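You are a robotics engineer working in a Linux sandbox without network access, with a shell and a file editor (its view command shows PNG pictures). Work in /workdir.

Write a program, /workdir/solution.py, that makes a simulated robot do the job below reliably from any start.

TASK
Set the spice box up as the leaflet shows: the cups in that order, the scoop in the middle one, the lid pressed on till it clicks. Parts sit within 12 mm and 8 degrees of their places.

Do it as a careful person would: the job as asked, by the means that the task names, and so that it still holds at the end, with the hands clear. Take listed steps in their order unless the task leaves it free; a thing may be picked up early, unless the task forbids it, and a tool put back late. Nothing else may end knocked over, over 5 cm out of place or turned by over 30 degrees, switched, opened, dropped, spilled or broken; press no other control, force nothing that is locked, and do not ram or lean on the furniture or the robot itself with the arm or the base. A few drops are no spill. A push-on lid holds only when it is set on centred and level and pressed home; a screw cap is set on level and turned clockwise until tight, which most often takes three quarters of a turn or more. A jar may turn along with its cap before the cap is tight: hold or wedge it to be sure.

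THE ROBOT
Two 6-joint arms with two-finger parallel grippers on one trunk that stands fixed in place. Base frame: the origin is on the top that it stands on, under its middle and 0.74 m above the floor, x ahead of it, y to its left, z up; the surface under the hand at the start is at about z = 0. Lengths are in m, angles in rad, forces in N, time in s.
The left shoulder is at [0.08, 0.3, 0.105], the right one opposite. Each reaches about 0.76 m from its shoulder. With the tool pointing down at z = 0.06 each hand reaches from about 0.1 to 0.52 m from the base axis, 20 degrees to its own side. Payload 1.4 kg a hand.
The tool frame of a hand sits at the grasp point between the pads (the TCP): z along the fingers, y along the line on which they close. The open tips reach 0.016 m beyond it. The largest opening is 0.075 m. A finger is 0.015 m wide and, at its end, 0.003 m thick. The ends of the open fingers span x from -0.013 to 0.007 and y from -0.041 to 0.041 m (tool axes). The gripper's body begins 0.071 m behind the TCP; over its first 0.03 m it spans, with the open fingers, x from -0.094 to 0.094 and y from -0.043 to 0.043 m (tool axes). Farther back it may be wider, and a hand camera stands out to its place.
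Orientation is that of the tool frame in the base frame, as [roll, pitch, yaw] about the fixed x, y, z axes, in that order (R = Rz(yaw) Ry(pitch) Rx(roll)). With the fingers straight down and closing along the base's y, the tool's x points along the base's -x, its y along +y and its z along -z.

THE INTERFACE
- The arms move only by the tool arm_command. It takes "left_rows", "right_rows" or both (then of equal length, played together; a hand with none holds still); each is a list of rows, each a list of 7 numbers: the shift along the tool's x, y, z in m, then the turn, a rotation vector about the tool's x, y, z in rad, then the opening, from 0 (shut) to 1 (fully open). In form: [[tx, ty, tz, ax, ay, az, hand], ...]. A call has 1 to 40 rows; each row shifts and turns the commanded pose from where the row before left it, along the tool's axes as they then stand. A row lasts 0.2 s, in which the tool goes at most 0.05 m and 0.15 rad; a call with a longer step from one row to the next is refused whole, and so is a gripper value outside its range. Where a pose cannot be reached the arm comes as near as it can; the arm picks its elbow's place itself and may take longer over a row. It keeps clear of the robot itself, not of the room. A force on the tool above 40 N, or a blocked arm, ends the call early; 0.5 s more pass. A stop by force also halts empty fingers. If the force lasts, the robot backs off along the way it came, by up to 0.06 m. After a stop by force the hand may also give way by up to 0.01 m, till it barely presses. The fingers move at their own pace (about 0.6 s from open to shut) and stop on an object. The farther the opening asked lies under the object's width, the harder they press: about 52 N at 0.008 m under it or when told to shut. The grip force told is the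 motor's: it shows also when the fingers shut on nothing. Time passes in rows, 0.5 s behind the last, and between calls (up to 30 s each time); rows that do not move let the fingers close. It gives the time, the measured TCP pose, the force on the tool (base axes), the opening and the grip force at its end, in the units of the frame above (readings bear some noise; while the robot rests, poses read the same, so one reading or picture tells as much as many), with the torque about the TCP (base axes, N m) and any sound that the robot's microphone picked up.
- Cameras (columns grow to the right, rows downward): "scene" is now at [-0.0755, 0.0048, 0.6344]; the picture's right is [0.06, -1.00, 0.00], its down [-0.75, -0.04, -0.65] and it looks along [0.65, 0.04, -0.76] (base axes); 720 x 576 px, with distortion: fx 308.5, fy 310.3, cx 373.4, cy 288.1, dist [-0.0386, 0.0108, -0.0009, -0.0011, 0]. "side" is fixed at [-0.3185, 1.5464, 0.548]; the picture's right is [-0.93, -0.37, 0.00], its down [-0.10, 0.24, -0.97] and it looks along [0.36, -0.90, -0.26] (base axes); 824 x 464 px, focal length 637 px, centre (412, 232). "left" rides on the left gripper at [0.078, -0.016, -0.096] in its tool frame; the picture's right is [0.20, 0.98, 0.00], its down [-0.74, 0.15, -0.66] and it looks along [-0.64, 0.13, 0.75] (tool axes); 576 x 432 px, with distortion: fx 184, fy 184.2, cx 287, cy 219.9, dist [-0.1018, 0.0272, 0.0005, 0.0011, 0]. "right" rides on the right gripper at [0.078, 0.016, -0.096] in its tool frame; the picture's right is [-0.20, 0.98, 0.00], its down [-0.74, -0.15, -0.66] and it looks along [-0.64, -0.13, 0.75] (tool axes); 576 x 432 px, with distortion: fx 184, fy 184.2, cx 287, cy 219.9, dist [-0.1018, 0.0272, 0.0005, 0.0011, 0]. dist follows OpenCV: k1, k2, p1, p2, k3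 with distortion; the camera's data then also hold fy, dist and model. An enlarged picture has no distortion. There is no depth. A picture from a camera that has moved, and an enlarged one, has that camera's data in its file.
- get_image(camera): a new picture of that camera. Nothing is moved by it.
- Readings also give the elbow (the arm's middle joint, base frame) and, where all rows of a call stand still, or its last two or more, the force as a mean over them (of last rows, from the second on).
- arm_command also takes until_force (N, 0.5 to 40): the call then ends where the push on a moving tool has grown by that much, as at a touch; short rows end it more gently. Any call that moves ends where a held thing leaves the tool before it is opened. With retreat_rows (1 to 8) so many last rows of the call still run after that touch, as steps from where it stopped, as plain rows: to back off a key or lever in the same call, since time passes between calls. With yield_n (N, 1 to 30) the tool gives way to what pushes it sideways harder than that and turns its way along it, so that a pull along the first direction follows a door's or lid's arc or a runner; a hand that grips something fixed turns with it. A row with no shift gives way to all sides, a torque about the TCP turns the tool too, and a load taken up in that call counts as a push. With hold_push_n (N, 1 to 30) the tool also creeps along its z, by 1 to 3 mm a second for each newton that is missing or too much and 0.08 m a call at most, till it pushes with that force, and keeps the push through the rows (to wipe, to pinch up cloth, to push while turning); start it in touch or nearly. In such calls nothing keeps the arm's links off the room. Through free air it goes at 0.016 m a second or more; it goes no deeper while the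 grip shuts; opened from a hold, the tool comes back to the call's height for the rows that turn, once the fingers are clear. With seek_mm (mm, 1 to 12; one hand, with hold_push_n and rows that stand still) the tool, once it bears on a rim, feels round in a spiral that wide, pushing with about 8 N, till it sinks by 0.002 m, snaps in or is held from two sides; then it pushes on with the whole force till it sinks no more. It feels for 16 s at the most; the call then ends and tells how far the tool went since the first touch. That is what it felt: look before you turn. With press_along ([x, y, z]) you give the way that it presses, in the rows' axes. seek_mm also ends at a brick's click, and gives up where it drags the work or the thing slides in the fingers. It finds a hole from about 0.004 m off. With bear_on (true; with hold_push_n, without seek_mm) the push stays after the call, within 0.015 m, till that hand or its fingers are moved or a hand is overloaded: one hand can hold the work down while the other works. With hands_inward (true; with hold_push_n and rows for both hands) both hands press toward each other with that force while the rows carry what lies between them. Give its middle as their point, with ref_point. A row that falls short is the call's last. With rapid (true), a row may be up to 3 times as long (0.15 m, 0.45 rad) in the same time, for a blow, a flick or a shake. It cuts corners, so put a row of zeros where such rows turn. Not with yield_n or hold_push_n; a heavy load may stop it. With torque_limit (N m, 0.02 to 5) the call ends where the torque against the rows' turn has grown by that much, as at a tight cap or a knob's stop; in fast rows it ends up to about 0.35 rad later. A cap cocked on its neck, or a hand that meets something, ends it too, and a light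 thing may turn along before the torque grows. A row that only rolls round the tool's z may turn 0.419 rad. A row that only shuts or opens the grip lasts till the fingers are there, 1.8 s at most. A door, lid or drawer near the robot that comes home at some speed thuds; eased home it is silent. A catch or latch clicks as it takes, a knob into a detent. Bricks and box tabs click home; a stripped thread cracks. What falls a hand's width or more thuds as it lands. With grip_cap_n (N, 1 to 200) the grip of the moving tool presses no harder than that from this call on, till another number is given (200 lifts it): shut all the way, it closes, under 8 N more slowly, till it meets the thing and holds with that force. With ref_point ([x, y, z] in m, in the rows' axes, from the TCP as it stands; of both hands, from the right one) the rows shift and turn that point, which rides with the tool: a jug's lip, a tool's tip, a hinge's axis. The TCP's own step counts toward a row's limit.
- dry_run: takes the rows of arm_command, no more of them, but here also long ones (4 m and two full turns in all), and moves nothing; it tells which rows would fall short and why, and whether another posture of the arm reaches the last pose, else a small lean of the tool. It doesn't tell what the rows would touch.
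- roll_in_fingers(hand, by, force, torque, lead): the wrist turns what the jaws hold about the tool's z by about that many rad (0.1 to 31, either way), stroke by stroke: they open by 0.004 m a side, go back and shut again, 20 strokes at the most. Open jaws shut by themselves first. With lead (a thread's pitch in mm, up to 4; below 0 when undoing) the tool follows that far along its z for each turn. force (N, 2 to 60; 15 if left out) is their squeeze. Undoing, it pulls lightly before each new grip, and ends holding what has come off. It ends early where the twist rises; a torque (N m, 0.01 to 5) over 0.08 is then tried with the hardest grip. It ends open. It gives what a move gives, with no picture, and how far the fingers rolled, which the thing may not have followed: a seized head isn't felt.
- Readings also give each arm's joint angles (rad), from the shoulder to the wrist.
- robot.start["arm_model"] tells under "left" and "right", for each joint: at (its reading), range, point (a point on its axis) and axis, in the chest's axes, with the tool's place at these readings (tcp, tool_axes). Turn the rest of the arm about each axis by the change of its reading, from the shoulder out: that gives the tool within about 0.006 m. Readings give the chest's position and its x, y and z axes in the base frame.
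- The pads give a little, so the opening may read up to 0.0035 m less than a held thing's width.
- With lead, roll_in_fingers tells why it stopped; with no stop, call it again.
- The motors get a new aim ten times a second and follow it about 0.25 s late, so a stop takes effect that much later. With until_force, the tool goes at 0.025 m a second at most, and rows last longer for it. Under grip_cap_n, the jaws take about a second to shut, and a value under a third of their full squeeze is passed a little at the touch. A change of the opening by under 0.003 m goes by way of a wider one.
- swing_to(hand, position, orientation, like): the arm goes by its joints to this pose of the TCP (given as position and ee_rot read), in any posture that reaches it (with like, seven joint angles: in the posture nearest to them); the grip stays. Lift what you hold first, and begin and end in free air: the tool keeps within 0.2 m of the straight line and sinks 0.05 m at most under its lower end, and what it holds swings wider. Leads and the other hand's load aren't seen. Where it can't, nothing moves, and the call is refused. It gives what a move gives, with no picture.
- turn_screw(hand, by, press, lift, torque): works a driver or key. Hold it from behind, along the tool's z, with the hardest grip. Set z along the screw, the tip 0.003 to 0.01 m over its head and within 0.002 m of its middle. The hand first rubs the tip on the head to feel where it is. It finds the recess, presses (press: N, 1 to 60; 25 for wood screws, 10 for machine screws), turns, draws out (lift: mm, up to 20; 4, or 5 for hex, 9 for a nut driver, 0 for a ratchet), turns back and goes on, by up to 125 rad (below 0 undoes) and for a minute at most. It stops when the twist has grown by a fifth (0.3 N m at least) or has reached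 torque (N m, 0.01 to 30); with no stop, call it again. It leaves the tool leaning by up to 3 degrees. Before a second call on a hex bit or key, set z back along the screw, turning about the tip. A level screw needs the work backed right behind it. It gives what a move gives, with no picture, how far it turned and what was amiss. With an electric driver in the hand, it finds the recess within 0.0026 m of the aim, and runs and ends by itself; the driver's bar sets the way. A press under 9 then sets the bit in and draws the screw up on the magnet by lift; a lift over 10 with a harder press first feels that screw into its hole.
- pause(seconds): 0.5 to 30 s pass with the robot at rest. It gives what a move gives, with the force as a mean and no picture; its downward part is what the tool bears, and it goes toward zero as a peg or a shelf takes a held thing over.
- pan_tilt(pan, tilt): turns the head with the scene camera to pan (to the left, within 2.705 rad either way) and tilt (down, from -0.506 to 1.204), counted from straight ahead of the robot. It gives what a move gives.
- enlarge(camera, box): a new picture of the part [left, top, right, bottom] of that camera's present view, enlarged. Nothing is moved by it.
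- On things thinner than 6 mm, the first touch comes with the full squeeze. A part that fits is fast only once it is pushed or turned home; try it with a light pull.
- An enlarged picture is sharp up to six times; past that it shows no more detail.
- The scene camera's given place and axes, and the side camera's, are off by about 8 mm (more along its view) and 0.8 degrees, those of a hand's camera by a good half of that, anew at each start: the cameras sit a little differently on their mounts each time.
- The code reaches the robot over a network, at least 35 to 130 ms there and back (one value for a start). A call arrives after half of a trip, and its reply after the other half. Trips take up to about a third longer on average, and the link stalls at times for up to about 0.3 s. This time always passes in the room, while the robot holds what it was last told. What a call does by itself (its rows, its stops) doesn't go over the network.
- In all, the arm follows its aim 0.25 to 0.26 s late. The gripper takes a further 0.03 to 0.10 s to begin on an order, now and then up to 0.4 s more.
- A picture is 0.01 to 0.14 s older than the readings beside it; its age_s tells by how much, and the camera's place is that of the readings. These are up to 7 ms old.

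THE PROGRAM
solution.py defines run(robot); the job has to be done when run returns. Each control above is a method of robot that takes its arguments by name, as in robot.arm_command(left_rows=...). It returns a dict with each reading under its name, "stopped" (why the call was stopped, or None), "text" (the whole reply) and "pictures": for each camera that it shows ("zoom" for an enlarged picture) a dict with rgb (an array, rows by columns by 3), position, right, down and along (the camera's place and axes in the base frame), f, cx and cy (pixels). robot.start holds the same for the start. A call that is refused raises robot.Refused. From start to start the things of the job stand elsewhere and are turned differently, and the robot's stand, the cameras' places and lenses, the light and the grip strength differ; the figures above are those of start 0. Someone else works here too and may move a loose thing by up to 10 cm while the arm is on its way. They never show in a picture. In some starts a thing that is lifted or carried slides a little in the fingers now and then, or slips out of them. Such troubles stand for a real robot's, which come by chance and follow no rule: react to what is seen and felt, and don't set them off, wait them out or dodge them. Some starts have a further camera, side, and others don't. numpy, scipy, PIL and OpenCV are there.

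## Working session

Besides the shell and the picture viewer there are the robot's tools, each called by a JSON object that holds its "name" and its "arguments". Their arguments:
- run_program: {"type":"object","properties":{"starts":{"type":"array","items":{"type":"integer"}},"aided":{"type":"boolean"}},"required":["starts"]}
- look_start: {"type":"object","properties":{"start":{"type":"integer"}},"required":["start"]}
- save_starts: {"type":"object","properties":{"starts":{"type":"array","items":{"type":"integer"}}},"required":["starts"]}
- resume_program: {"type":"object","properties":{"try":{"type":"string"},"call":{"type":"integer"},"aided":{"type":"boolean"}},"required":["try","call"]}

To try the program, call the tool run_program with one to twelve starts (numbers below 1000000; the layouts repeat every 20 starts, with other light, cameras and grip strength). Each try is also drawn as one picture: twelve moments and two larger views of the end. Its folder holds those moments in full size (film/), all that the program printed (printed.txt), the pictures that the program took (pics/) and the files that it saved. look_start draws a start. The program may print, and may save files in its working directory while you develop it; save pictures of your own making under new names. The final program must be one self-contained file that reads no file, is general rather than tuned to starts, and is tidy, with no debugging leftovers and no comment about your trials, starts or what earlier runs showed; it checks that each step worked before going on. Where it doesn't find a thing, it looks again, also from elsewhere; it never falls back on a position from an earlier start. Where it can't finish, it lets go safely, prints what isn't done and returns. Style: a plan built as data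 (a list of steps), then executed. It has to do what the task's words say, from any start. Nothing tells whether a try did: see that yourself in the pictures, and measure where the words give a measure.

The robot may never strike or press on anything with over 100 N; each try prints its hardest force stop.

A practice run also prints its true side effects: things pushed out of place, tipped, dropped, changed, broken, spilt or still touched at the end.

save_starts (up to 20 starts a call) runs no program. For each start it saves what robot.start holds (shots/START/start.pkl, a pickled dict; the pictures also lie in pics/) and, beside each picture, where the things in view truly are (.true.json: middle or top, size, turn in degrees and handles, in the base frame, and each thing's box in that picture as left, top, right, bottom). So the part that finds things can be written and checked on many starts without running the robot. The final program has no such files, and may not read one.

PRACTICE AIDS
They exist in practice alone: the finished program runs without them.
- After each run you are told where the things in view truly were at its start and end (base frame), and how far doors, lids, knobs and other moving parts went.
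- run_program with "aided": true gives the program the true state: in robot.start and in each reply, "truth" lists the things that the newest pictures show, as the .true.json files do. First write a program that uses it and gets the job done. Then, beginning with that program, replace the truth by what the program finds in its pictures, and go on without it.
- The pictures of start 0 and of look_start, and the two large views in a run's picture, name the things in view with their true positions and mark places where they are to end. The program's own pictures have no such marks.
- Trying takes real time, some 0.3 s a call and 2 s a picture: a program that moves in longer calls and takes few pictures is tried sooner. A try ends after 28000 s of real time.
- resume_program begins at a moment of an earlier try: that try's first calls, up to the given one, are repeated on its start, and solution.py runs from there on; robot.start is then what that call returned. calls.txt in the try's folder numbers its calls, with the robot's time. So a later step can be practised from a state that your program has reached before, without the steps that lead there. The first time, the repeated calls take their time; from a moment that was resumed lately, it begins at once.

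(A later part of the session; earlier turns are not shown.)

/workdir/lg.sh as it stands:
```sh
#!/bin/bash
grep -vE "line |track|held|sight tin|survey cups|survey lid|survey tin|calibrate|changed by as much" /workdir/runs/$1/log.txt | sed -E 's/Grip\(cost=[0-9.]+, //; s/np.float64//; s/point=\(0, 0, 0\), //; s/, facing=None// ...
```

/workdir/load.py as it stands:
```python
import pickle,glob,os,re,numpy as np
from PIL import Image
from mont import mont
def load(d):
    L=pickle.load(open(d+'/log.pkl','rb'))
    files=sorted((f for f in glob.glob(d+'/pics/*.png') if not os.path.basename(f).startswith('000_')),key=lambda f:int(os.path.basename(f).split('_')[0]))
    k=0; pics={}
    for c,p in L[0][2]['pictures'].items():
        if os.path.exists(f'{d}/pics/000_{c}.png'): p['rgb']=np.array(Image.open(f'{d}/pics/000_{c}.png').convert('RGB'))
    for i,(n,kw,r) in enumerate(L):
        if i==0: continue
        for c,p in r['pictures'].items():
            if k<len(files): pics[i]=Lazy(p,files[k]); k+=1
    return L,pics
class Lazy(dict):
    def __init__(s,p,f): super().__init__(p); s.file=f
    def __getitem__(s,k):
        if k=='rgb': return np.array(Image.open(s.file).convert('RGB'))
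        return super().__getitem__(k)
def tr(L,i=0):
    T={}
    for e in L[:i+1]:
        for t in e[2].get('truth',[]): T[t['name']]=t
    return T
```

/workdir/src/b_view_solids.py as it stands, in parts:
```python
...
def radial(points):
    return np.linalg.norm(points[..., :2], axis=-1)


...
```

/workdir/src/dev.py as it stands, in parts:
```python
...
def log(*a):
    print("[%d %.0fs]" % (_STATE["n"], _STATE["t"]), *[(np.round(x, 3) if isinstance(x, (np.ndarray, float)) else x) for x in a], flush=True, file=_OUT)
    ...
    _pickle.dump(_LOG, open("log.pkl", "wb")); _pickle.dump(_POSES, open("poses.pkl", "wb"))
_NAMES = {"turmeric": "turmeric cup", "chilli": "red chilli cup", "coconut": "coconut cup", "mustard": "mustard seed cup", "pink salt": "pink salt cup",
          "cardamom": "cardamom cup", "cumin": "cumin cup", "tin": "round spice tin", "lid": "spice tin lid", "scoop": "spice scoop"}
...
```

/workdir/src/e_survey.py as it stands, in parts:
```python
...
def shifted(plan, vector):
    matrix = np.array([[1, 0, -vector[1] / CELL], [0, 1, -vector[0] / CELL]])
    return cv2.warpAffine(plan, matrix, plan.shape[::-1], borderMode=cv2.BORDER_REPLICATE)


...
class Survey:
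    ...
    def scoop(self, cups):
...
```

```bash
cd /workdir; sed -i 's/plan.shape\[::-1\], borderMode/plan.shape[1::-1], borderMode/' src/e_survey.py; (OMP_NUM_THREADS=1 OPENBLAS_NUM_THREADS=1 nohup python t56.py > t56.out 2>&1 &); ./lg.sh 034_start30 220 | tail -75 | head -60
```

```text
[140 275s]   sight mustard 1.0 [-0.75  0.61 -0.39] [0.03 0.16] z 46.0 true [10  1  0]
[142 278s]   down mustard short 0.771 [-0.05  0.03  0.77]
[145 283s] DELIVER mustard cost 0.1 yaw 40
[155 296s]   lowered mustard short 0.722 [-0.2  0.7  0.5] true [-24 -53  -4] tilt 0
[159 301s]   SEATED mustard [0.34 0.92 0.  ] true [-24 -53  -4] tilt 0
[159 301s] TAKE pink salt right cost 3.9 tilt 35 yaw 40 depth=0.012, slide=0.004
[161 323s]   sight pink salt 1.0 [ -0.7  -10.59   0.72] [0.28 0.03] z 44.7 true [12 -2 -1]
[163 326s]   sight pink salt 0.833 [-3.32  1.51  0.68] [-0.66  0.03] z 45.1 true [ 9  2 -1]
[165 328s]   sight pink salt 0.865 [ 0.24 -0.12  0.35] [-0.03 -0.59] z 45.1 true [10  2 -1]
[168 332s]   down pink salt short 1.882 [1.96 0.7  1.88]
[171 338s] DELIVER pink salt cost 0.3 yaw -10
[184 355s]   lowered pink salt short 0.917 [-0.4  0.4 -0.1] true [-59  -5  -3] tilt 1
[188 360s]   SEATED pink salt [1.13 0.49 0.  ] true [-59  -5  -4] tilt 0
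[200 374s] TAKE cardamom right cost 0.9 tilt 25 yaw 70 depth=0.012, slide=0.004
[203 388s]   sight cardamom 1.0 [11.56  0.83  1.99] [-0.18  0.03] z 46.0 true [12  4  4]
[205 391s]   sight cardamom 1.0 [-1.3   0.38 -0.68] [ 0.08 -0.04] z 44.4 true [7 4 2]
[207 394s]   down cardamom short -0.599 [ 0.51 -0.65 -0.6 ]
[210 399s] DELIVER cardamom cost 0.7 yaw 110
[220 417s]   lowered cardamom short 0.245 [1.2 0.6 3.1] true [-34  51  -4] tilt 1
[224 422s]   SEATED cardamom [-0.11  1.5   0.  ] true [-34  51  -4] tilt 0
[224 422s] TAKE cumin right cost 3.8 tilt 20 yaw 50 depth=0.012, slide=0.004
[226 436s]   sight cumin 0.99 [-0.04 -4.72  2.5 ] [0.62 0.12] z 46.5 true [9 1 0]
[228 439s]   sight cumin 1.0 [-1.99  0.61  0.45] [-0.3 -0.4] z 46.0 true [8 3 0]
[231 443s]   down cumin short -1.357 [ 0.27 -0.6  -1.36]
[234 448s] DELIVER cumin cost 3.8 yaw 60
[245 467s]   lowered cumin short -0.463 [0.7 0.8 1.8] true [25 54 -4] tilt 0
[249 472s]   SEATED cumin [0.5  0.97 0.  ] true [25 54 -4] tilt 0
[264 486s]   survey scoop 0.84940404 [ 0.26 -0.61  0.04]
[264 486s] SURVEY chil [18 -3  0] coco [18 -6  0] scoo [ 14 -27  -3] y165/165 t26/26 seated ['turmeric', 'pink salt', 'cardamom', 'cumin', 'chilli', 'coconut', 'mustard'] spots 40
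[264 486s] TAKE scoop right cost 8.3 tilt 8 yaw 30 depth=0.006, facing=(-2.356194490192345), slide=0.004
[266 531s]   sight scoop 0.99426985 [-14.21  26.07   7.28] [-23.56  -2.62] z 21.3 true [ 0 -1  4] y165/165 t24/26
[266 531s] TAKE scoop right cost 1.0 tilt 20 yaw 345 point=(0.02, 0, 0), depth=0.006, facing=3.141592653589793, slide=0
[268 559s]   sight scoop 0.98411703 [-0.48 -1.18  0.93] [-24.5   -1.13] z 22.2 true [ 0 -2  5] y165/165 t25/26
[270 566s]   sight scoop 0.85547525 [ 1.31  0.44 -0.48] [-23.94  -1.57] z 21.7 true [ 1 -2  5] y165/165 t25/26
[273 574s]   down scoop short 4.467 [0.44 0.51 4.47]
[273 574s] TROUBLE the fingers met something beside the scoop
[288 583s] SURVEY chil [18 -3  0] coco [18 -6  0] seated ['turmeric', 'pink salt', 'cardamom', 'cumin', 'chilli', 'coconut', 'mustard'] spots 40
[288 583s] TAKE coconut right cost 9.7 tilt 20 yaw 40 depth=0.012, slide=0.004
[290 628s]   sight coconut 0.979 [-9.84  5.44 -1.65] [ 0.22 -0.45] z 44.3 true [ 8 -1 -2]
[292 631s]   sight coconut 1.0 [-1.36  1.71  0.13] [0.22 0.41] z 45.1 true [10 -1 -1]
[295 634s]   down coconut short 11.861 [-0.03 -0.78 11.86]
[295 634s] TROUBLE the fingers met something beside the coconut
[310 646s] SURVEY chil [18 -3  0] coco [18 -6  0] seated ['turmeric', 'pink salt', 'cardamom', 'cumin', 'chilli', 'coconut', 'mustard'] spots 40
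[310 646s] TAKE coconut right cost 10.4 tilt 14 yaw 40 depth=0.012, slide=0
[312 690s]   sight coconut 1.0 [-7.1   3.96 -0.98] [-0.07 -0.33] z 45.0 true [11 -2 -1]
[314 692s]   sight coconut 0.99 [-1.43  1.46 -0.11] [-0.1   0.35] z 45.3 true [11 -2 -1]
[317 696s]   down coconut short 12.78 [-0.6  -1.75 12.78]
[317 696s] TROUBLE the fingers met something beside the coconut
[332 708s] SURVEY chil [18 -3  0] coco [18 -6  0] seated ['turmeric', 'pink salt', 'cardamom', 'cumin', 'chilli', 'coconut', 'mustard'] spots 40
[332 708s] TAKE coconut right cost 11.3 tilt 20 yaw 40 depth=0.012, slide=-0.004
[334 752s]   sight coconut 0.979 [-4.72  2.92 -0.24] [-0.08 -0.31] z 45.8 true [13 -3  0]
[336 754s]   sight coconut 1.0 [-1.78  1.51 -0.3 ] [0.22 0.47] z 45.5 true [13 -3  0]
[339 758s]   down coconut short 14.143 [-2.04  0.06 14.14]
[339 758s] TROUBLE the fingers met something beside the coconut
[355 770s] SURVEY chil [18 -3  0] coco [18 -6  0] seated ['turmeric', 'pink salt', 'cardamom', 'cumin', 'chilli', 'coconut', 'mustard'] spots 40
[355 770s] TAKE coconut right cost 11.7 tilt 20 yaw 30 depth=0.012, slide=0.002
[357 815s]   sight coconut 0.979 [-3.14  1.44  0.01] [-0.1  -0.41] z 46.0 true [15 -5  0]
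[359 817s]   sight coconut 0.99 [-1.4   2.01 -0.34] [0.11 0.25] z 45.7 true [14 -4  0]
[361 819s]   sight coconut 0.99 [-0.19 -0.26  0.3 ] [ 0.09 -0.04] z 46.1 true [14 -4  0]
[363 822s]   down coconut short 0.01 [-0.67 -0.27  0.01]
```

```bash
cd /workdir; grep -E "SURVEY|SEATED|sight tin|track" runs/034_start30/log.txt | head -70 | cut -c1-260
```

```text
[26 26s] SURVEY turm [13  6  2] chil [ 4 -2  2] coco [14  3 -2] must [ 8  2 -2] pink [12  8 -2] card [0 3 2] cumi [ 9  6 -2] lid [ 18 -14  -1] tin [12 -5  0] seated [] spots 21
[29 75s]   sight tin 0.615 [-10.3   10.8   -3.37] [ 0.38 -1.76] 0.006
[30 75s]   sight tin 0.708 [ 0.1  -0.27 -0.07] [0.04 0.02] 0.898
[51 131s]   sight tin 0.677 [-16.22  -0.39  -9.64] [3.41 0.42] 0.889
[52 131s]   sight tin 0.698 [-0.2   0.11 -0.01] [0.09 0.12] 0.704
[66 156s]   sight tin 0.677 [ 1.11 -0.34 -0.42] [-0.17  0.12] 0.7
[70 159s]     track 0.49 [ 0.62  0.65 -1.89] [ 0.26 -0.07] 0.742
[73 161s]     track 0.458 [-0.18 -0.17  0.2 ] [-0.03 -0.13] 0.745
[78 170s]   sight tin 0.875 [0.8  2.12 1.35] [-1.53  0.72] 0.745
[78 170s]   SEATED turmeric [ 0.64 -0.13  0.  ] true [ 1  1 -4] tilt 0
[99 209s]   sight tin 0.583 [-1.81 -3.92 -0.33] [ 0.39 -0.19] 0.579
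[103 214s]     track 0.802 [ 0.05  2.39 -1.46] [0.67 1.09] 0.812
[106 216s]     track 0.885 [-0.03 -0.23 -0.93] [-0.03  0.01] 1.344
[112 226s]   sight tin 1.24 [0.42 1.37 2.8 ] [-0.43 -0.18] 3.379
[112 226s]   SEATED chilli [0.04 0.   0.  ] true [59  5 -4] tilt 0
[123 246s]   sight tin 0.771 [-1.29 -1.07 -1.06] [ 1.04 -0.29] 4.357
[127 252s]     track 0.885 [ 1.52  0.3  -0.66] [0.19 0.  ] 3.745
[130 254s]     track 0.885 [ 0.07  0.19 -0.03] [ 0.04 -0.02] 3.828
[136 265s]   sight tin 1.708 [-1.97  0.66  1.15] [-0.32 -0.25] 4.776
[136 265s]   SEATED coconut [ 2.48 -2.35  0.  ] true [ 36 -48  -4] tilt 0
[147 286s]   sight tin 0.958 [ 0.72  0.43 -1.79] [-0.46 -0.11] 4.993
[151 290s]     track 1.073 [ 0.55 -0.51 -0.85] [-0.01 -0.01] 5.791
[154 293s]     track 1.052 [-0.23  0.35  0.13] [ 0.03 -0.09] 5.75
[159 301s]   sight tin 2.146 [0.04 0.5  1.01] [-0.15 -0.12] 5.857
[159 301s]   SEATED mustard [0.34 0.92 0.  ] true [-24 -53  -4] tilt 0
[173 342s]   sight tin 1.052 [1.08 0.5  1.47] [0.74 0.39] 4.742
[177 346s]     track 0.927 [-0.37  1.16 -0.4 ] [0.15 0.12] 4.976
[180 349s]     track 0.979 [ 0.23 -0.19  0.33] [-0.12 -0.06] 5.085
[183 351s]     track 0.938 [-0.14  0.28  0.01] [-0.27  0.03] 4.668
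[188 360s]   sight tin 2.24 [-0.05 -0.24 -0.21] [ 0.25 -0.09] 5.002
[188 360s]   SEATED pink salt [1.13 0.49 0.  ] true [-59  -5  -4] tilt 0
[212 403s]   sight tin 1.448 [-2.93 -1.48 -4.84] [-0.09  0.49] 5.04
[216 410s]     track 1.396 [-0.03  1.29  1.44] [-0.19  0.33] 5.294
[219 413s]     track 1.344 [0.3  0.21 0.01] [ 0.04 -0.01] 5.393
[224 422s]   sight tin 3.427 [-0.4  -1.48 -1.22] [ 0.2  -0.12] 5.073
[224 422s]   SEATED cardamom [-0.11  1.5   0.  ] true [-34  51  -4] tilt 0
[236 452s]   sight tin 1.573 [1.51 0.21 0.53] [0.29 0.18] 5.097
[240 459s]     track 1.771 [-0.37  1.46 -1.19] [-0.21 -0.09] 4.799
[243 462s]     track 1.729 [ 0.22  0.13 -0.21] [-0.24 -0.01] 4.734
[249 472s]   sight tin 3.479 [ 0.11 -1.86  0.54] [0.19 0.22] 4.871
[249 472s]   SEATED cumin [0.5  0.97 0.  ] true [25 54 -4] tilt 0
[264 486s] SURVEY turm [11  2  0] chil [18 -3  0] coco [18 -6  0] must [15 -6  0] pink [11  1  0] card [10  1  0] cumi [11  2  0] lid [ 18 -14  -1] tin [11  1  0] scoo [ 14 -27  -3] y165/165 t26/26 seated ['turmeric', 'pink salt', 'cardamom', 'cumin', 'chilli'
[288 583s] SURVEY turm [11  2  0] chil [18 -3  0] coco [18 -6  0] must [15 -6  0] pink [11  1  0] card [10  1  0] cumi [11  2  0] lid [ 18 -14  -1] tin [11  1  0] seated ['turmeric', 'pink salt', 'cardamom', 'cumin', 'chilli', 'coconut', 'mustard'] spots 40
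[310 646s] SURVEY turm [12  0  0] chil [18 -3  0] coco [18 -6  0] must [15 -6  0] pink [11  1  0] card [10  1  0] cumi [11  2  0] lid [ 18 -14  -1] tin [11  1  0] seated ['turmeric', 'pink salt', 'cardamom', 'cumin', 'chilli', 'coconut', 'mustard'] spots 40
[332 708s] SURVEY turm [12  0  0] chil [18 -3  0] coco [18 -6  0] must [15 -6  0] pink [11  1  0] card [10  1  0] cumi [11  2  0] lid [ 18 -14  -1] tin [11  1  0] seated ['turmeric', 'pink salt', 'cardamom', 'cumin', 'chilli', 'coconut', 'mustard'] spots 40
[355 770s] SURVEY turm [12 -2  0] chil [18 -3  0] coco [18 -6  0] must [15 -6  0] pink [11  1  0] card [10  1  0] cumi [10  2  0] lid [ 18 -14  -1] tin [11  1  0] seated ['turmeric', 'pink salt', 'cardamom', 'cumin', 'chilli', 'coconut', 'mustard'] spots 40
[380 840s] SURVEY turm [12 -1  0] chil [18 -2  0] coco [17 -6  0] must [15 -6  0] pink [11  1  0] card [10  2  0] cumi [11  2  0] lid [ 18 -14  -1] tin [11  1  0] seated ['turmeric', 'pink salt', 'cardamom', 'cumin', 'chilli', 'mustard', 'coconut'] spots 40
[403 902s] SURVEY turm [12 -1  0] chil [17 -2  0] coco [18 -6  0] must [15 -6  0] pink [11  1  0] card [10  2  0] cumi [11  1  0] lid [ 18 -14  -1] tin [11  1  0] seated ['turmeric', 'pink salt', 'cardamom', 'cumin', 'chilli', 'mustard', 'coconut'] spots 40
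```

```bash
cd /workdir; cat > t57.py <<'E'
import re,glob,numpy as np
B=dict(chil=0,coco=-60,must=-120,pink=180,card=120,cumi=60)
for d in sorted(glob.glob('runs/02[89]_*')+glob.glob('runs/034_*')+glob.glob('runs/02[24]_*')):
    t=open(d+'/log.txt').read().split('\n')
    last=None; out=[]; pre=None; arm=''
    for l in t:
        if 'track' in l: pre=float(l.split()[-1])
        if 'sight tin' in l: last=float(l.split()[-1])
        if 'TAKE' in l: arm=re.search('left|right',l).group()[0]
        m=re.search(r'SEATED (\w{4})\w* ?\w* \[(.*?)\] true \[(.*?)\]',l)
        if m and m[1] in B:
            x,y,_=map(float,m[3].split()); e=(np.degrees(np.arctan2(y,x))-B[m[1]]+180)%360-180
            out.append('%s%s %+.1f>%+.1f/%+.1f'%(arm,m[1][:2],pre,last,e))
        m=re.search(r'SEATED scoop.*yaw (-?\d+)',l)
        if m: out.append('%ssc %+.1f/%+d'%(arm,last,int(m[1])+90))
    print(d[5:].replace('start',''),' '.join(out[:8]))
E
python t57.py; cat t56.out
```

```text
022_1 lch -1.5>-1.8/-2.9 lco -2.6>-3.1/-4.7 lmu -3.9>-3.4/-3.4 lpi -2.3>-1.8/-2.0 lca -3.0>-2.8/-4.3 lcu -2.8>-3.1/-2.9 lsc -3.2/-2
022_10 
022_11 rch -0.5>-2.1/-3.0 lco -1.1>-3.0/-3.9 rmu -1.9>-1.0/-1.3 lpi -1.5>-1.0/-1.0 lca -1.5>-0.7/-2.2 lcu -1.8>-0.8/+0.5 lsc -1.1/+0
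022_13 rch -0.1>-0.6/+2.0 rco +4.2>+3.0/+4.8 rmu +4.2>+4.2/+3.9 rpi +3.7>+3.7/+2.8 lca +2.5>+2.2/+2.9 rcu +3.7>+3.8/+5.2 rsc +3.6/+4
022_18 lch -0.6>+0.9/-1.0 lco +0.6>+0.7/-3.0 rmu +0.8>+0.2/-1.5 lpi -0.4>-0.4/-0.9 lca -2.0>-1.4/-1.3 lcu -0.3>-0.6/-1.1
022_7 lch +0.4>+1.5/+2.0 lco +1.4>+1.7/+1.0 lmu +2.0>+1.3/+0.4 lpi +1.9>+1.8/+0.0 lca +0.8>+2.0/+2.1 lcu +1.4>+1.7/+3.4 rsc +3.0/+2
024_0 lch +0.2>+0.6/+0.0 lco +0.0>+1.2/+0.8 rmu +0.9>+0.7/-0.1 lpi +1.9>+2.0/+1.0 lca +1.8>+1.9/+0.3 lcu +1.1>+1.4/+1.2 rsc +1.5/+1
024_10 rch +0.4>+1.9/+1.0 rco +0.3>-0.6/-0.4 rmu +2.1>+1.0/+1.3 rpi +0.3>+0.5/+1.0 rca +0.6>+0.3/+2.1 rcu +0.7>+0.6/+2.2 rsc +1.0/+1
024_13 
024_18 lch -0.7>-0.2/-1.0 lco -0.3>+0.1/-4.3 rmu -1.0>-1.0/-0.1 lpi +0.2>-0.8/-1.9 lca -1.0>-0.7/-1.3 lcu -1.2>-0.5/-0.1
028_12 lch -0.4>+1.5/+4.0 rco +5.8>+5.7/+4.8 rmu +4.6>+5.1/+4.3 lpi +3.0>+3.3/+3.8 lca +2.1>+2.3/+2.9 rcu +4.6>+4.5/+5.1 lsc +2.8/+5
028_14 lch +1.8>+2.0/+4.9 rco +5.4>+6.3/+7.5 rmu +5.7>+4.6/+4.7 lpi +5.1>+4.7/+5.7 lca +4.5>+5.0/+6.3 lcu +4.9>+5.9/+5.6 rsc +5.3/+5
028_15 rch +1.0>+2.2/+0.0 lco -1.0>-1.2/-3.0 rmu +2.4>+0.6/-1.6 lpi +0.6>-0.3/+0.0 lca -0.5>-0.5/-0.0 rcu +0.3>+0.0/+0.4 rsc +0.6/+0
028_16 rch +0.2>+0.0/+0.0 rco +3.2>+2.2/+1.8 rmu +2.8>+2.7/+1.7 lpi +2.3>+3.2/+1.9 lca +1.3>+2.7/+1.0 lcu +1.8>+1.4/+2.2 lsc +1.8/+3
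028_17 lch +0.8>+0.6/+1.9 lco +1.0>+1.6/+0.8 rmu +5.5>+2.8/+3.4 lpi +1.9>+2.2/+3.8 lca +2.3>+2.4/+1.8 lcu +2.9>+2.4/+3.0
028_19 rch -0.6>+2.0/+0.0 rco +2.7>+4.9/+3.1 rmu +3.7>+3.7/+3.4 rpi +3.1>+3.3/+2.0 lca +5.0>+5.3/+3.4 rcu +3.7>+3.8/+3.4 rsc +4.1/+3 rch +4.3>+3.7/+3.8
028_20 lch -1.4>-2.2/-2.0 lco -2.7>-2.7/-4.3 rmu -2.3>-3.3/-1.7 lpi -2.5>-2.1/-2.9 lca -3.1>-3.1/-3.4 lcu -2.9>-2.9/-1.6
028_3 lch -0.9>-1.5/-1.0 lco -2.1>-1.4/-3.0 rmu -2.1>-1.8/-2.6 lpi -1.9>-1.7/-2.9 lca -2.1>-1.9/-2.2 lcu -1.6>-1.8/-0.5 rsc -1.2/-2
029_22 lch -1.3>-0.5/-1.0 lco -1.6>-1.5/-3.9 lmu -0.9>-1.8/-2.9 lpi -1.8>-1.6/-2.8 lca -2.8>-2.7/-1.8 lcu -2.6>-2.3/-0.1 lsc -2.3/-1
029_24 lch -1.4>-0.8/+1.0 rco +2.2>+1.4/+2.1 rmu -0.6>+1.6/-1.5 lpi -0.5>+0.1/-1.0 lca -0.2>-0.4/-0.3 rcu +0.4>+0.3/-0.3 rsc +0.6/+0
029_25 lch -0.6>-0.4/-0.9 lco -1.3>-1.2/-1.7 rmu -1.1>-1.5/-1.6 lpi -0.3>-0.1/+0.0 lca -0.4>-0.2/-0.9 lcu -0.4>+0.2/-2.3 lsc -0.2/-5
029_26 lch -0.7>-1.9/-0.9 lco -1.7>-1.9/-1.8 rmu -2.5>-2.3/-3.7 lpi -1.5>-1.1/-1.0 lca -1.6>-1.8/-1.7 lcu -1.7>-1.5/-2.3 rsc -1.0/-2
029_28 rch +0.2>+1.3/+1.0 rco -0.1>-0.8/-0.4 rmu +2.0>+0.1/+3.0 rpi +0.6>+0.3/+0.0
029_29 lch -1.5>-1.4/-1.0 lco -1.5>-1.3/-2.6 lmu -1.9>-1.9/-4.5 lpi -3.0>-2.5/-3.8 rca -1.2>-1.7/-0.9 lcu -2.1>-2.3/-0.1 lsc -2.4/-1
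029_37 lch +0.5>-0.5/+0.0 lco -1.4>-1.5/-1.7 rmu +0.3>+0.7/+0.4 lpi -0.2>+0.5/+2.8 lca +0.1>-0.3/+1.3 rcu +1.4>+1.2/+2.2 lsc -0.5/+2
029_40 
034_21 lch -0.3>-0.8/+0.0 lco -0.2>-0.6/-0.4 lmu -1.0>-0.6/+0.4 lpi +0.7>+0.3/+1.0 lca +0.2>+0.8/+0.5 lcu +0.7>+0.8/+0.4 rsc +1.3/+0
034_23 lch -1.5>-2.1/-2.9 lco -3.4>-4.5/-4.3 rmu -3.6>-3.8/-5.1 lpi -3.8>-3.7/-3.8 lca -5.1>-5.1/-4.7 lcu -5.1>-4.6/-4.8 rsc -3.8/-4
034_27 lch +0.5>+1.2/+3.1 lco +1.6>+0.9/+2.0 lmu +2.2>+2.0/+1.7
034_30 rch +1.3>+3.4/+4.8 rco +3.8>+4.8/+6.9 rmu +5.8>+5.9/+5.6 rpi +4.7>+5.0/+4.8 rca +5.4>+5.1/+3.7 rcu +4.7>+4.9/+5.2
034_31 rch -0.1>-0.5/-2.0 lco -1.7>-1.7/-3.9 rmu -0.3>+0.5/-0.3 lpi -1.5>-1.3/-1.0 lca -2.2>-1.8/-1.3 lcu -2.1>-2.4/-0.8 lsc -2.1/+0
034_33 rch +0.2>+0.5/+1.0 rco +5.8>+6.5/+8.3 rmu +12.3>+8.1/+11.6 rpi +9.1>+9.2/+9.8 lca +9.3>+9.6/+10.2 lcu +9.3>+9.2/+8.6 rsc +9.6/+9
034_36 rch +0.1>-1.0/+0.0 rco +0.5>-0.1/-0.9 rmu +0.2>-0.1/+0.0 lpi +1.8>+1.8/+1.9 lca +1.2>+1.2/+0.5 lcu +0.8>+0.8/-0.8 lsc -0.2/+1
034_38 lch +1.2>+1.7/+3.1 lco +2.0>+1.6/-0.0 rmu +3.6>+2.9/+4.3 lpi +3.5>+2.6/+2.9 lca +2.8>+2.6/+4.2 lcu +2.6>+2.6/+3.9 rsc +4.6/+4
034_39 rch -1.1>+0.4/+0.0 rco -0.5>+0.2/+2.1 rmu +0.4>+0.4/+1.3 rpi +1.5>+1.6/+1.0 lca +2.9>+3.5/+2.4 rcu +1.2>+1.3/+3.4 rsc +1.4/+2
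034_60 
```

View /workdir/start0/pics/000_scene.png

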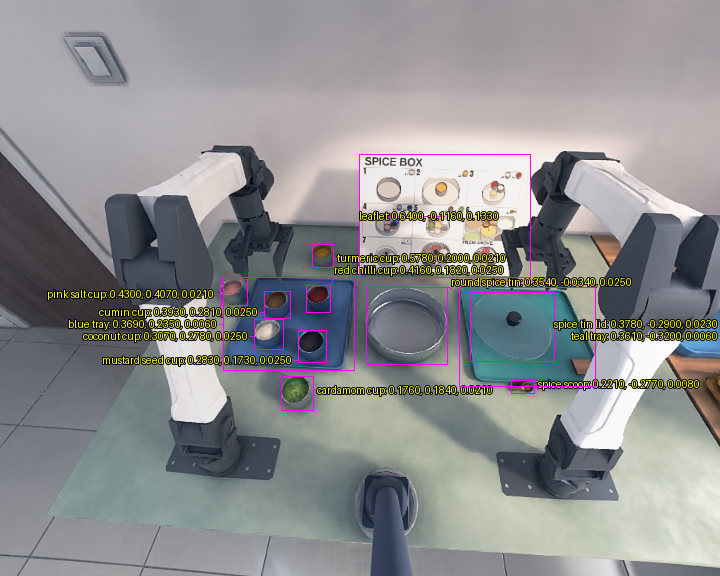

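```bash
cd /workdir; cat t56.out; ls -la t56.pkl; pgrep -fa t56; sed -n '/TAKE chilli/,/SEATED mustard/p' runs/034_start33/log.txt | grep -v "held\|sight c\|sight m" | cut -c1-200
```

```text
-rw-r--r-- 1 agent agent 1406110 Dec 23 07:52 t56.pkl
[93 172s] TAKE chilli right cost 0.1 tilt 20 yaw 40 Grip(cost=0, point=(0, 0, 0), depth=0.012, facing=None, slide=0.004, width=0.055, opening=0.072)
[98 198s]   sight tin 1.135 [ 6.61 12.95  8.37] [-1.61 -1.94] -0.296
[99 198s]   sight tin 1.396 [-0.   -0.08  0.04] [ 0.04 -0.05] -0.202
[108 213s]   down chilli short 0.196 [ 0.52 -0.68  0.2 ]
[111 218s] DELIVER chilli cost 0.0 yaw 0
[113 222s]   sight tin 0.708 [-0.32 -2.15 -0.71] [0.19 0.65] -0.198
[117 227s]     track 0.698 [-1.52  4.85 -1.1 ] [-0.28 -0.11] -0.306
[117 227s]   line chilli [ 0.55 -5.59 10.32] slant 0.422 true [58 -4 53] tilt 1
[120 229s]     track 0.708 [0.1  0.05 0.14] [ 0.1  -0.02] 0.25
[120 229s]   line chilli [ 0.41 -0.65  8.52] slant 0.322 true [58  1 51] tilt 0
[121 233s]   lowered chilli short 0.263 [0.  0.4 1. ] true [57  1 -3] tilt 0
[125 239s]   sight tin 1.458 [ 0.49 -2.9   0.3 ] [ 0.39 -0.14] 0.486
[125 239s]   SEATED chilli [-1.09  0.    0.  ] true [57  1 -4] tilt 0
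[134 252s] TAKE coconut right cost 0.8 tilt 14 yaw 80 Grip(cost=0, point=(0, 0, 0), depth=0.012, facing=None, slide=0.004, width=0.055, opening=0.072)
[141 275s]   down coconut short -0.495 [-0.11 -0.42 -0.49]
[144 279s] DELIVER coconut cost 0.7 yaw 90
[146 284s]   sight tin 1.062 [-0.89 -0.36 -3.13] [0.13 1.28] 1.898
[150 288s]     track 0.688 [ 0.6   0.4  -0.32] [-0.34 -0.31] 2.136
[150 288s]   line coconut [-0.99  0.55 10.03] slant 0.277 true [ 31 -50  52] tilt 0
[153 291s]     track 0.792 [ 0.04 -0.21 -0.18] [0.15 0.03] 5.99
[153 291s]   line coconut [-3.56 -2.19  8.99] slant 0.302 true [ 31 -50  50] tilt 1
[156 293s]     track 0.792 [-0.19 -0.14 -0.14] [0.21 0.26] 5.795
[156 293s]   line coconut [ 0.93 -0.44 10.46] slant 0.623 true [ 36 -49  52] tilt 1
[157 298s]   lowered coconut short 0.759 [-0.4  0.2  3.8] true [ 34 -44   0] tilt 10
[161 302s]   sight tin 1.396 [ 0.31 -1.5   1.12] [-0.09  0.04] 6.475
[161 302s]   SEATED coconut [-1.62  3.95  0.  ] true [ 34 -43  -4] tilt 0
[165 315s] TAKE mustard right cost 0.2 tilt 14 yaw 70 Grip(cost=0, point=(0, 0, 0), depth=0.012, facing=None, slide=0.004, width=0.055, opening=0.072)
[173 338s]   down mustard short -1.338 [ 0.39 -0.4  -1.34]
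[177 342s] DELIVER mustard cost 0.1 yaw 40
[179 347s]   sight tin 1.208 [ 0.69 -0.4  -0.83] [-0.15  0.02] 7.895
[183 352s]     track 0.708 [ 0.65 -0.1  -0.59] [ 0.4  -0.08] 8.214
[183 352s]   line mustard [-3.41  1.45  9.58] slant 0.45 true [-26 -54  51] tilt 1
[186 354s]     track 0.792 [-0.25  0.18 -0.68] [ 0.29 -0.06] 13.635
[186 354s]   line mustard [-4.66  1.45 10.07] slant 0.382 true [-22 -56  51] tilt 1
[189 357s]     track 0.792 [ 0.1   0.2  -0.11] [ 0.03 -0.03] 11.185
[189 357s]   line mustard [ 2.52 -0.94  7.88] slant 0.206 true [-17 -58  49] tilt 1
[192 359s]     track 0.781 [ 0.15  0.08 -0.06] [ 0.05 -0.1 ] 12.369
[192 359s]   line mustard [-1.8   0.17  9.68] slant 0.247 true [-20 -57  51] tilt 2
[195 362s]     track 0.802 [ 0.02 -0.12 -0.01] [-0.11  0.06] 13.382
[195 362s]   line mustard [-0.54  1.17  9.03] slant 0.33 true [-18 -56  50] tilt 1
[198 364s]     track 0.844 [-0.16 -0.01 -0.07] [0.01 0.11] 12.302
[198 364s]   line mustard [ 0.88 -0.08  8.99] slant 0.319 true [-17 -57  50] tilt 1
[199 368s]   lowered mustard short 0.954 [-0.7 -0.9  4.4] true [-19 -57  -4] tilt 1
[203 373s]   sight tin 1.812 [ 0.11 -1.09  1.51] [-0.54 -0.23] 8.086
[203 373s]   SEATED mustard [ 0.8  -1.45  0.  ] true [-19 -57  -4] tilt 0
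```

```bash
cd /workdir; cat > t58.py <<'E'
from lib import *
R=pickle.load(open('t56.pkl','rb'))
for tag in ('a','b','ab'):
    ranks=[];miss=[]
    for f,cups,tin,out in R:
        rows=[r for r in out if r['tag']==tag]
        for n,c in cups.items():
            if radial(c-tin)<.09: continue
            hit=[r['rank'] for r in rows if r['name']==n and r['d']<.028]
            if hit: ranks.append(hit[0])
            else: miss.append(f[8:-4]+':'+n[:4])
    print(tag,np.bincount(ranks),len(miss), miss if tag=='ab' else '')
rows=[r for f,c,t,o in R for r in o if r['tag']=='ab']
tr_=[r for r in rows if r['d']<.028 and not r['intin']]; ti=[r for r in rows if r['d']<.028 and r['intin']]; fa=[r for r in rows if r['d']>=.028]
for nm,g in (('true',tr_),('intin',ti),('false',fa)):
    for k in ('rim','body'): print(nm,len(g),k,np.percentile([r[k] for r in g],[0,1,5,25,50,75,95,99,100]).round(2))
print('weak true'); 
for r in sorted(tr_,key=lambda r:r['rim']+r['body'])[:25]: print(r['f'][8:-4],r['name'],r['rank'],'%.2f %.2f %.3f'%(r['rim'],r['body'],r['d']))
print('strong false')
for r in sorted(fa,key=lambda r:-r['rim']-r['body'])[:25]: print(r['f'][8:-4],r['q'][:2],r['rank'],'%.2f %.2f %.3f'%(r['rim'],r['body'],r['d']),r['intin'])
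E
python t58.py
```

```text
a [114 108 105  99  93  87  72   2   2   1   0   0   0   0   1] 23 
b [ 83 106 109 105 103  95  68   5   0   1   0   0   0   1] 31 
ab [114 110 103  98  89  91  73   3   0   1   1   1] 23 ['015_start0_123:must', '018_start10_64:turm', '018_start10_80:turm', '018_start10_95:turm', '022_start1_171:pink', '024_start13_91:cumi', '029_start22_14:red ', '029_start40_42:pink', '029_start40_55:pink', '029_start40_68:coco', '029_start40_68:pink', '030_start12_106:turm', '030_start12_75:turm', '030_start12_90:turm', '030_start12_90:must', '030_start14_263:cumi', '030_start1_149:coco', '030_start1_288:coco', '030_start9_232:pink', '030_start9_76:pink', '033_start13_160:cumi', '034_start27_15:cumi', '034_start60_40:pink']
true 684 rim [0.24 0.38 0.71 0.94 1.   1.   1.   1.   1.  ]
true 684 body [0.32 0.42 0.54 0.62 0.68 0.74 0.83 0.86 0.92]
intin 480 rim [0.12 0.5  0.58 0.89 0.96 1.   1.   1.   1.  ]
intin 480 body [0.26 0.45 0.53 0.62 0.67 0.71 0.78 0.81 0.83]
false 1636 rim [0.06 0.09 0.12 0.18 0.22 0.27 0.42 0.52 1.  ]
false 1636 body [0.13 0.19 0.22 0.28 0.32 0.37 0.45 0.52 0.83]
weak true
029_start40_42 cumin cup 7 0.29 0.36 0.010
029_start40_55 cumin cup 10 0.27 0.40 0.011
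034_start60_28 turmeric cup 11 0.24 0.48 0.009
015_start2_11 turmeric cup 6 0.34 0.40 0.004
030_start12_182 mustard seed cup 7 0.30 0.47 0.015
028_start12_29 mustard seed cup 7 0.46 0.32 0.015
028_start17_39 red chilli cup 9 0.41 0.39 0.018
030_start9_76 cumin cup 5 0.49 0.43 0.014
029_start28_308 cumin cup 6 0.38 0.58 0.010
030_start9_62 cumin cup 6 0.44 0.53 0.014
034_start60_40 turmeric cup 5 0.39 0.62 0.007
034_start60_15 turmeric cup 6 0.35 0.68 0.009
030_start9_219 cumin cup 5 0.48 0.56 0.014
030_start9_232 cumin cup 4 0.67 0.39 0.014
029_start28_589 cumin cup 6 0.52 0.54 0.010
028_start17_26 red chilli cup 6 0.47 0.61 0.022
028_start17_15 red chilli cup 6 0.50 0.62 0.022
030_start17_15 red chilli cup 6 0.50 0.63 0.022
029_start29_177 cumin cup 6 0.51 0.62 0.018
029_start40_55 coconut cup 3 0.60 0.53 0.012
029_start29_15 cumin cup 6 0.50 0.64 0.018
029_start28_15 coconut cup 6 0.48 0.67 0.012
029_start37_15 red chilli cup 6 0.49 0.67 0.003
029_start28_292 cumin cup 6 0.67 0.53 0.010
029_start40_42 coconut cup 3 0.60 0.61 0.012
strong false
034_start27_15 [0.36  0.465] 2 1.00 0.77 0.029 False
034_start23_415 [0.454 0.005] 5 0.94 0.83 0.030 False
034_start23_415 [0.425 0.063] 3 1.00 0.58 0.028 True
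034_start23_415 [ 0.418 -0.041] 6 0.72 0.61 0.029 True
018_start1_234 [ 0.299 -0.092] 6 0.54 0.74 0.029 True
015_start1_267 [ 0.3   -0.092] 6 0.57 0.66 0.029 True
018_start1_405 [ 0.299 -0.091] 6 0.51 0.71 0.028 True
029_start28_604 [0.209 0.017] 6 0.57 0.64 0.264 False
029_start28_589 [0.217 0.02 ] 5 0.53 0.67 0.258 False
022_start1_171 [ 0.299 -0.094] 5 0.54 0.65 0.029 True
029_start22_14 [0.572 0.312] 6 0.73 0.44 0.034 False
022_start1_315 [ 0.299 -0.093] 6 0.53 0.63 0.029 True
029_start28_292 [0.217 0.02 ] 4 0.52 0.63 0.258 False
029_start28_277 [0.217 0.02 ] 6 0.52 0.62 0.258 False
029_start28_308 [0.217 0.02 ] 5 0.52 0.61 0.258 False
029_start40_55 [0.282 0.285] 4 0.56 0.45 0.050 False
030_start12_182 [ 0.606 -0.038] 6 0.38 0.62 0.169 False
024_start13_78 [ 0.486 -0.215] 6 0.51 0.47 0.171 False
028_start12_354 [ 0.572 -0.305] 7 0.54 0.43 0.250 False
030_start12_75 [ 0.572 -0.305] 6 0.53 0.44 0.298 False
022_start13_251 [ 0.486 -0.215] 7 0.50 0.46 0.114 False
024_start13_15 [ 0.486 -0.215] 7 0.49 0.46 0.269 False
022_start1_315 [ 0.525 -0.143] 7 0.47 0.48 0.189 False
024_start13_104 [ 0.486 -0.215] 6 0.49 0.46 0.171 False
030_start12_90 [ 0.573 -0.037] 5 0.49 0.46 0.191 False
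```

```bash
cd /workdir; sed -n '/TAKE pink/,$p' runs/034_start27/log.txt | head -30 | cut -c1-260; cat t18.py
```

```text
[579 240s] TAKE pink salt left cost 6.3 tilt -8 yaw -30 Grip(cost=0, point=(0, 0, 0), depth=0.012, facing=None, slide=0.004, width=0.055, opening=0.072)
[581 342s]   sight pink salt 1.0 [-0.25  2.29 -1.02] [ 1.27 -0.62] z 43.0 true [-12  22   1]
[582 344s] TROUBLE the hand is blocked over the pink salt
[584 346s] TROUBLE the left arm was stopped as it rose: row 1 (row 1: the arm would meet the robot's body; short by 0.009 m and 0.0 rad)
[586 348s] TROUBLE the left arm was stopped as it rose: row 1 (row 1: the arm would meet the robot's body; short by 0.011 m and 0.0 rad)
[588 349s] TROUBLE the left arm was stopped as it rose: row 1 (row 1: the arm would meet the robot's body; short by 0.012 m and 0.0 rad)
[590 351s] TROUBLE the left arm was stopped as it rose: row 1 (row 1: the arm would meet the robot's body; short by 0.011 m and 0.0 rad)
[592 352s] TROUBLE the left arm was stopped as it rose: row 1 (row 1: the arm would meet the robot's body; short by 0.011 m and 0.0 rad)
[594 353s] END turm [-1  1 -4] tilt 0 chil [56  3 -4] tilt 0 coco [ 30 -48  -4] tilt 0 must [-28 -52  -4] tilt 0 pink [-214  271   -8] tilt 0 card [180 262  -8] tilt 0 cumi [  3 365  -4] tilt 0 scoo [ -76 -404  -26] tilt 0 yaw 93 lid [ -27 -232   -9] tilt 0
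import sys
from load import *
d=sys.argv[1]; L,p=load(d)
for i in range(int(sys.argv[2]),int(sys.argv[3])):
    n,kw,r=L[i]
    side='left' if 'left_rows' in kw else 'right' if 'right_rows' in kw else None
    if side:
        rows=np.array(kw[side+'_rows'])
        print(i,n,len(rows),'sum',np.round(rows[:,:3].sum(0),4),'open',rows[-1,6].round(3),{k:v for k,v in kw.items() if 'rows' not in k})
        if n=='arm_command': print('    t',r['t'],r[side+'_position'],r[side+'_ee_rot'],'F',r[side+'_ft_force'],'gap',r[side+'_grip_width'],'gf',r[side+'_gripper_force'],r.get('heard'),r['stopped'])
    else: print(i,n,kw)
    if len(sys.argv)>4:
        for t in r.get('truth',[]):
            if sys.argv[4] in t['name']: print('      TRUE',t['centre'],t['yaw'],t['tilt'])
```

```bash
cd /workdir; cat > t59.py <<'E'
from lib import *
L,p=load('runs/034_start27')
print(len([e for e in L if e[0]=='dry_run']))
from collections import Counter
print(Counter(re.sub(r'[\d.]+','#',str(e[2].get('left hand would fall short',e[2].get('right hand would fall short','ok'))))[:150] for e in L if e[0]=='dry_run').most_common(8))
for i in (578,579,580,582,583,584,586):
    n,kw,r=L[i]; print(i,n,len(kw.get('left_rows',[]))); print('   ',r.get('text','')[:900].replace('\n',' | '))
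print(tr(L,580)['pink salt cup'])
E
python t59.py | cut -c1-900
```

```text
447
[("row #, #, #, # (row #: the arm would meet the robot's body; short by # m and # rad; no clear posture reaches the last pose from here; it does with the", 118), ("row #, #, # (row #: the arm would meet the robot's body; short by # m and # rad; no clear posture reaches the last pose from here; it does with the to", 89), ("row #, # (row #: the arm would meet the robot's body; short by # m and # rad; no clear posture reaches the last pose from here; it does with the tool ", 66), ("row #, #, #, # (row #: the arm would meet the robot's body; short by # m and # rad; no clear posture reaches the last pose from here)", 64), ("row #, #, # (row #: the arm would meet the robot's body; short by # m and # rad; no clear posture reaches the last pose from here)", 58), ("row # (row #: the arm would meet the robot's body; short by # m and # rad; no clear posture reaches the last pose from here; it does 
578 dry_run 14
    left hand would fall short: row 13, 14 (row 13: the arm would meet the robot's body; short by 0.02 m and 0.0 rad; no clear posture reaches the last pose from here; it does with the tool turned by [-0.209, 0.14, -0.07] rad about the base axes)
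579 dry_run 15
    every row is in reach
580 arm_command 37
    t: 342.0 | left_position: [0.1596, 0.3416, 0.1228] | left_ee_rot: [-3.115, -0.18, 2.602] | left_ft_force: [0.4, 1.3, -0.1] | left_mean force: [0.73, 0.11, 0.77] | left_torque: [0.03, -0.04, 0.0] | left_grip_width: 0.0712 | left_gripper_force: 0.0 | left_joint angles: [-0.047, -0.368, 0.0, 2.18, 1.497, 1.648, -0.578] | left_elbow: [-0.0127, 0.2968, 0.3483] | right_position: [-0.2652, -0.598, 0.1808] | right_ee_rot: [3.142, 0.554, 0.742] | right_ft_force: [0.4, 0.1, -0.3] | right_mean force: [-0.08, 0.1, -0.1] | right_torque: [-0.02, -0.04, -0.03] | right_grip_width: 0.0751 | right_gripper_force: 0.0 | right_joint angles: [-2.4, 0.33, 0.0, 1.267, 0.991, 1.573, 0.0] | right_elbow: [-0.0181, -0.3702, 0.3532] | left joints allow a turn about the tool's z of: [0.349, -2.094] | chest position: [-0.0001, 0.0001, 0.105] | chest axes: [[1.0, 0.0, 0.0], [0.0, 1.0, 0.0], [0.0, 0.0, 1.0]] | head 
582 arm_command 9
    t: 343.8 | left_position: [0.1537, 0.3374, 0.0819] | left_ee_rot: [-3.079, -0.188, 2.602] | left_ft_force: [0.2, -0.2, 1.8] | left_torque: [0.0, 0.0, -0.04] | left_grip_width: 0.0712 | left_gripper_force: 0.0 | left_joint angles: [-0.049, -0.353, 0.0, 2.337, 1.349, 1.623, -0.578] | left_elbow: [-0.0114, 0.2961, 0.3503] | left hand out of reach, approached as far as the arm can: row 4 (row 4: the arm would meet the robot's body; short by 0.004 m and 0.0 rad) | right_position: [-0.2652, -0.598, 0.1808] | right_ee_rot: [3.142, 0.554, 0.742] | right_ft_force: [0.2, 0.5, 0.8] | right_torque: [-0.01, 0.05, -0.01] | right_grip_width: 0.0751 | right_gripper_force: 0.1 | right_joint angles: [-2.4, 0.33, 0.0, 1.267, 0.991, 1.573, 0.0] | right_elbow: [-0.0181, -0.3702, 0.3532] | left joints allow a turn about the tool's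 z of: [0.0, -0.349] | chest position: [-0.0001, 0.0001, 0.105] | chest axes
583 arm_command 1
    t: 345.1 | left_position: [0.1536, 0.337, 0.0819] | left_ee_rot: [-3.075, -0.187, 2.604] | left_ft_force: [0.3, 0.1, -0.5] | left_mean force: [-0.23, -0.51, -0.37] | left_torque: [0.06, 0.01, -0.01] | left_grip_width: 0.0746 | left_gripper_force: 0.1 | left_joint angles: [-0.052, -0.353, 0.0, 2.337, 1.351, 1.62, -0.578] | left_elbow: [-0.0114, 0.2961, 0.3503] | right_position: [-0.2652, -0.598, 0.1808] | right_ee_rot: [3.142, 0.554, 0.742] | right_ft_force: [0.7, -0.2, 0.5] | right_mean force: [-0.06, -0.23, 0.03] | right_torque: [0.0, 0.02, 0.0] | right_grip_width: 0.0751 | right_gripper_force: 0.0 | right_joint angles: [-2.4, 0.33, 0.0, 1.267, 0.991, 1.573, 0.0] | right_elbow: [-0.0181, -0.3702, 0.3532] | left joints allow a turn about the tool's z of: [0.0, -0.349] | chest position: [-0.0001, 0.0001, 0.105] | chest axes: [[1.0, 0.0, 0.0], [0.0, 1.0, 0.0], [0.0, 0.0, 1.0]] | head p
584 arm_command 6
    t: 345.9 | left_position: [0.1536, 0.3368, 0.0852] | left_ee_rot: [-3.075, -0.187, 2.602] | left_ft_force: [0.4, 0.2, -1.0] | left_torque: [0.01, -0.02, 0.04] | left_grip_width: 0.0746 | left_gripper_force: 0.0 | left_joint angles: [-0.052, -0.354, 0.0, 2.325, 1.363, 1.62, -0.579] | left_elbow: [-0.0118, 0.2976, 0.3537] | left hand out of reach, approached as far as the arm can: row 1 (row 1: the arm would meet the robot's body; short by 0.009 m and 0.0 rad) | right_position: [-0.2652, -0.598, 0.1808] | right_ee_rot: [3.142, 0.554, 0.742] | right_ft_force: [0.0, 0.1, 0.0] | right_torque: [0.01, 0.01, 0.03] | right_grip_width: 0.0751 | right_gripper_force: 0.0 | right_joint angles: [-2.4, 0.33, 0.0, 1.267, 0.991, 1.573, 0.0] | right_elbow: [-0.0181, -0.3702, 0.3532] | left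 joints allow a turn about the tool's z of: [0.0, -0.349] | chest position: [-0.0001, 0.0001, 0.105] | chest axes:
586 arm_command 6
    t: 347.5 | left_position: [0.1529, 0.3372, 0.0863] | left_ee_rot: [-3.075, -0.186, 2.606] | left_ft_force: [-0.6, 0.1, -0.6] | left_torque: [0.04, -0.04, -0.01] | left_grip_width: 0.0746 | left_gripper_force: 0.0 | left_joint angles: [-0.056, -0.36, 0.0, 2.323, 1.37, 1.62, -0.581] | left_elbow: [-0.0114, 0.2959, 0.3518] | left hand out of reach, approached as far as the arm can: row 1 (row 1: the arm would meet the robot's body; short by 0.011 m and 0.0 rad) | right_position: [-0.2652, -0.598, 0.1808] | right_ee_rot: [3.142, 0.554, 0.742] | right_ft_force: [-1.0, -0.5, 0.2] | right_torque: [-0.02, 0.0, 0.0] | right_grip_width: 0.0751 | right_gripper_force: 0.0 | right_joint angles: [-2.4, 0.33, 0.0, 1.267, 0.991, 1.573, 0.0] | right_elbow: [-0.0181, -0.3702, 0.3532] | left joints allow a turn about the tool's z of: [0.0, -0.349] | chest position: [-0.0001, 0.0001, 0.105] | chest axes
{'name': 'pink salt cup', 'centre': [0.153, 0.344, 0.021], 'size': [0.057, 0.055, 0.042], 'yaw': 13.0, 'tilt': 0, 'foot_top_z': [0.0, 0.042]}
```

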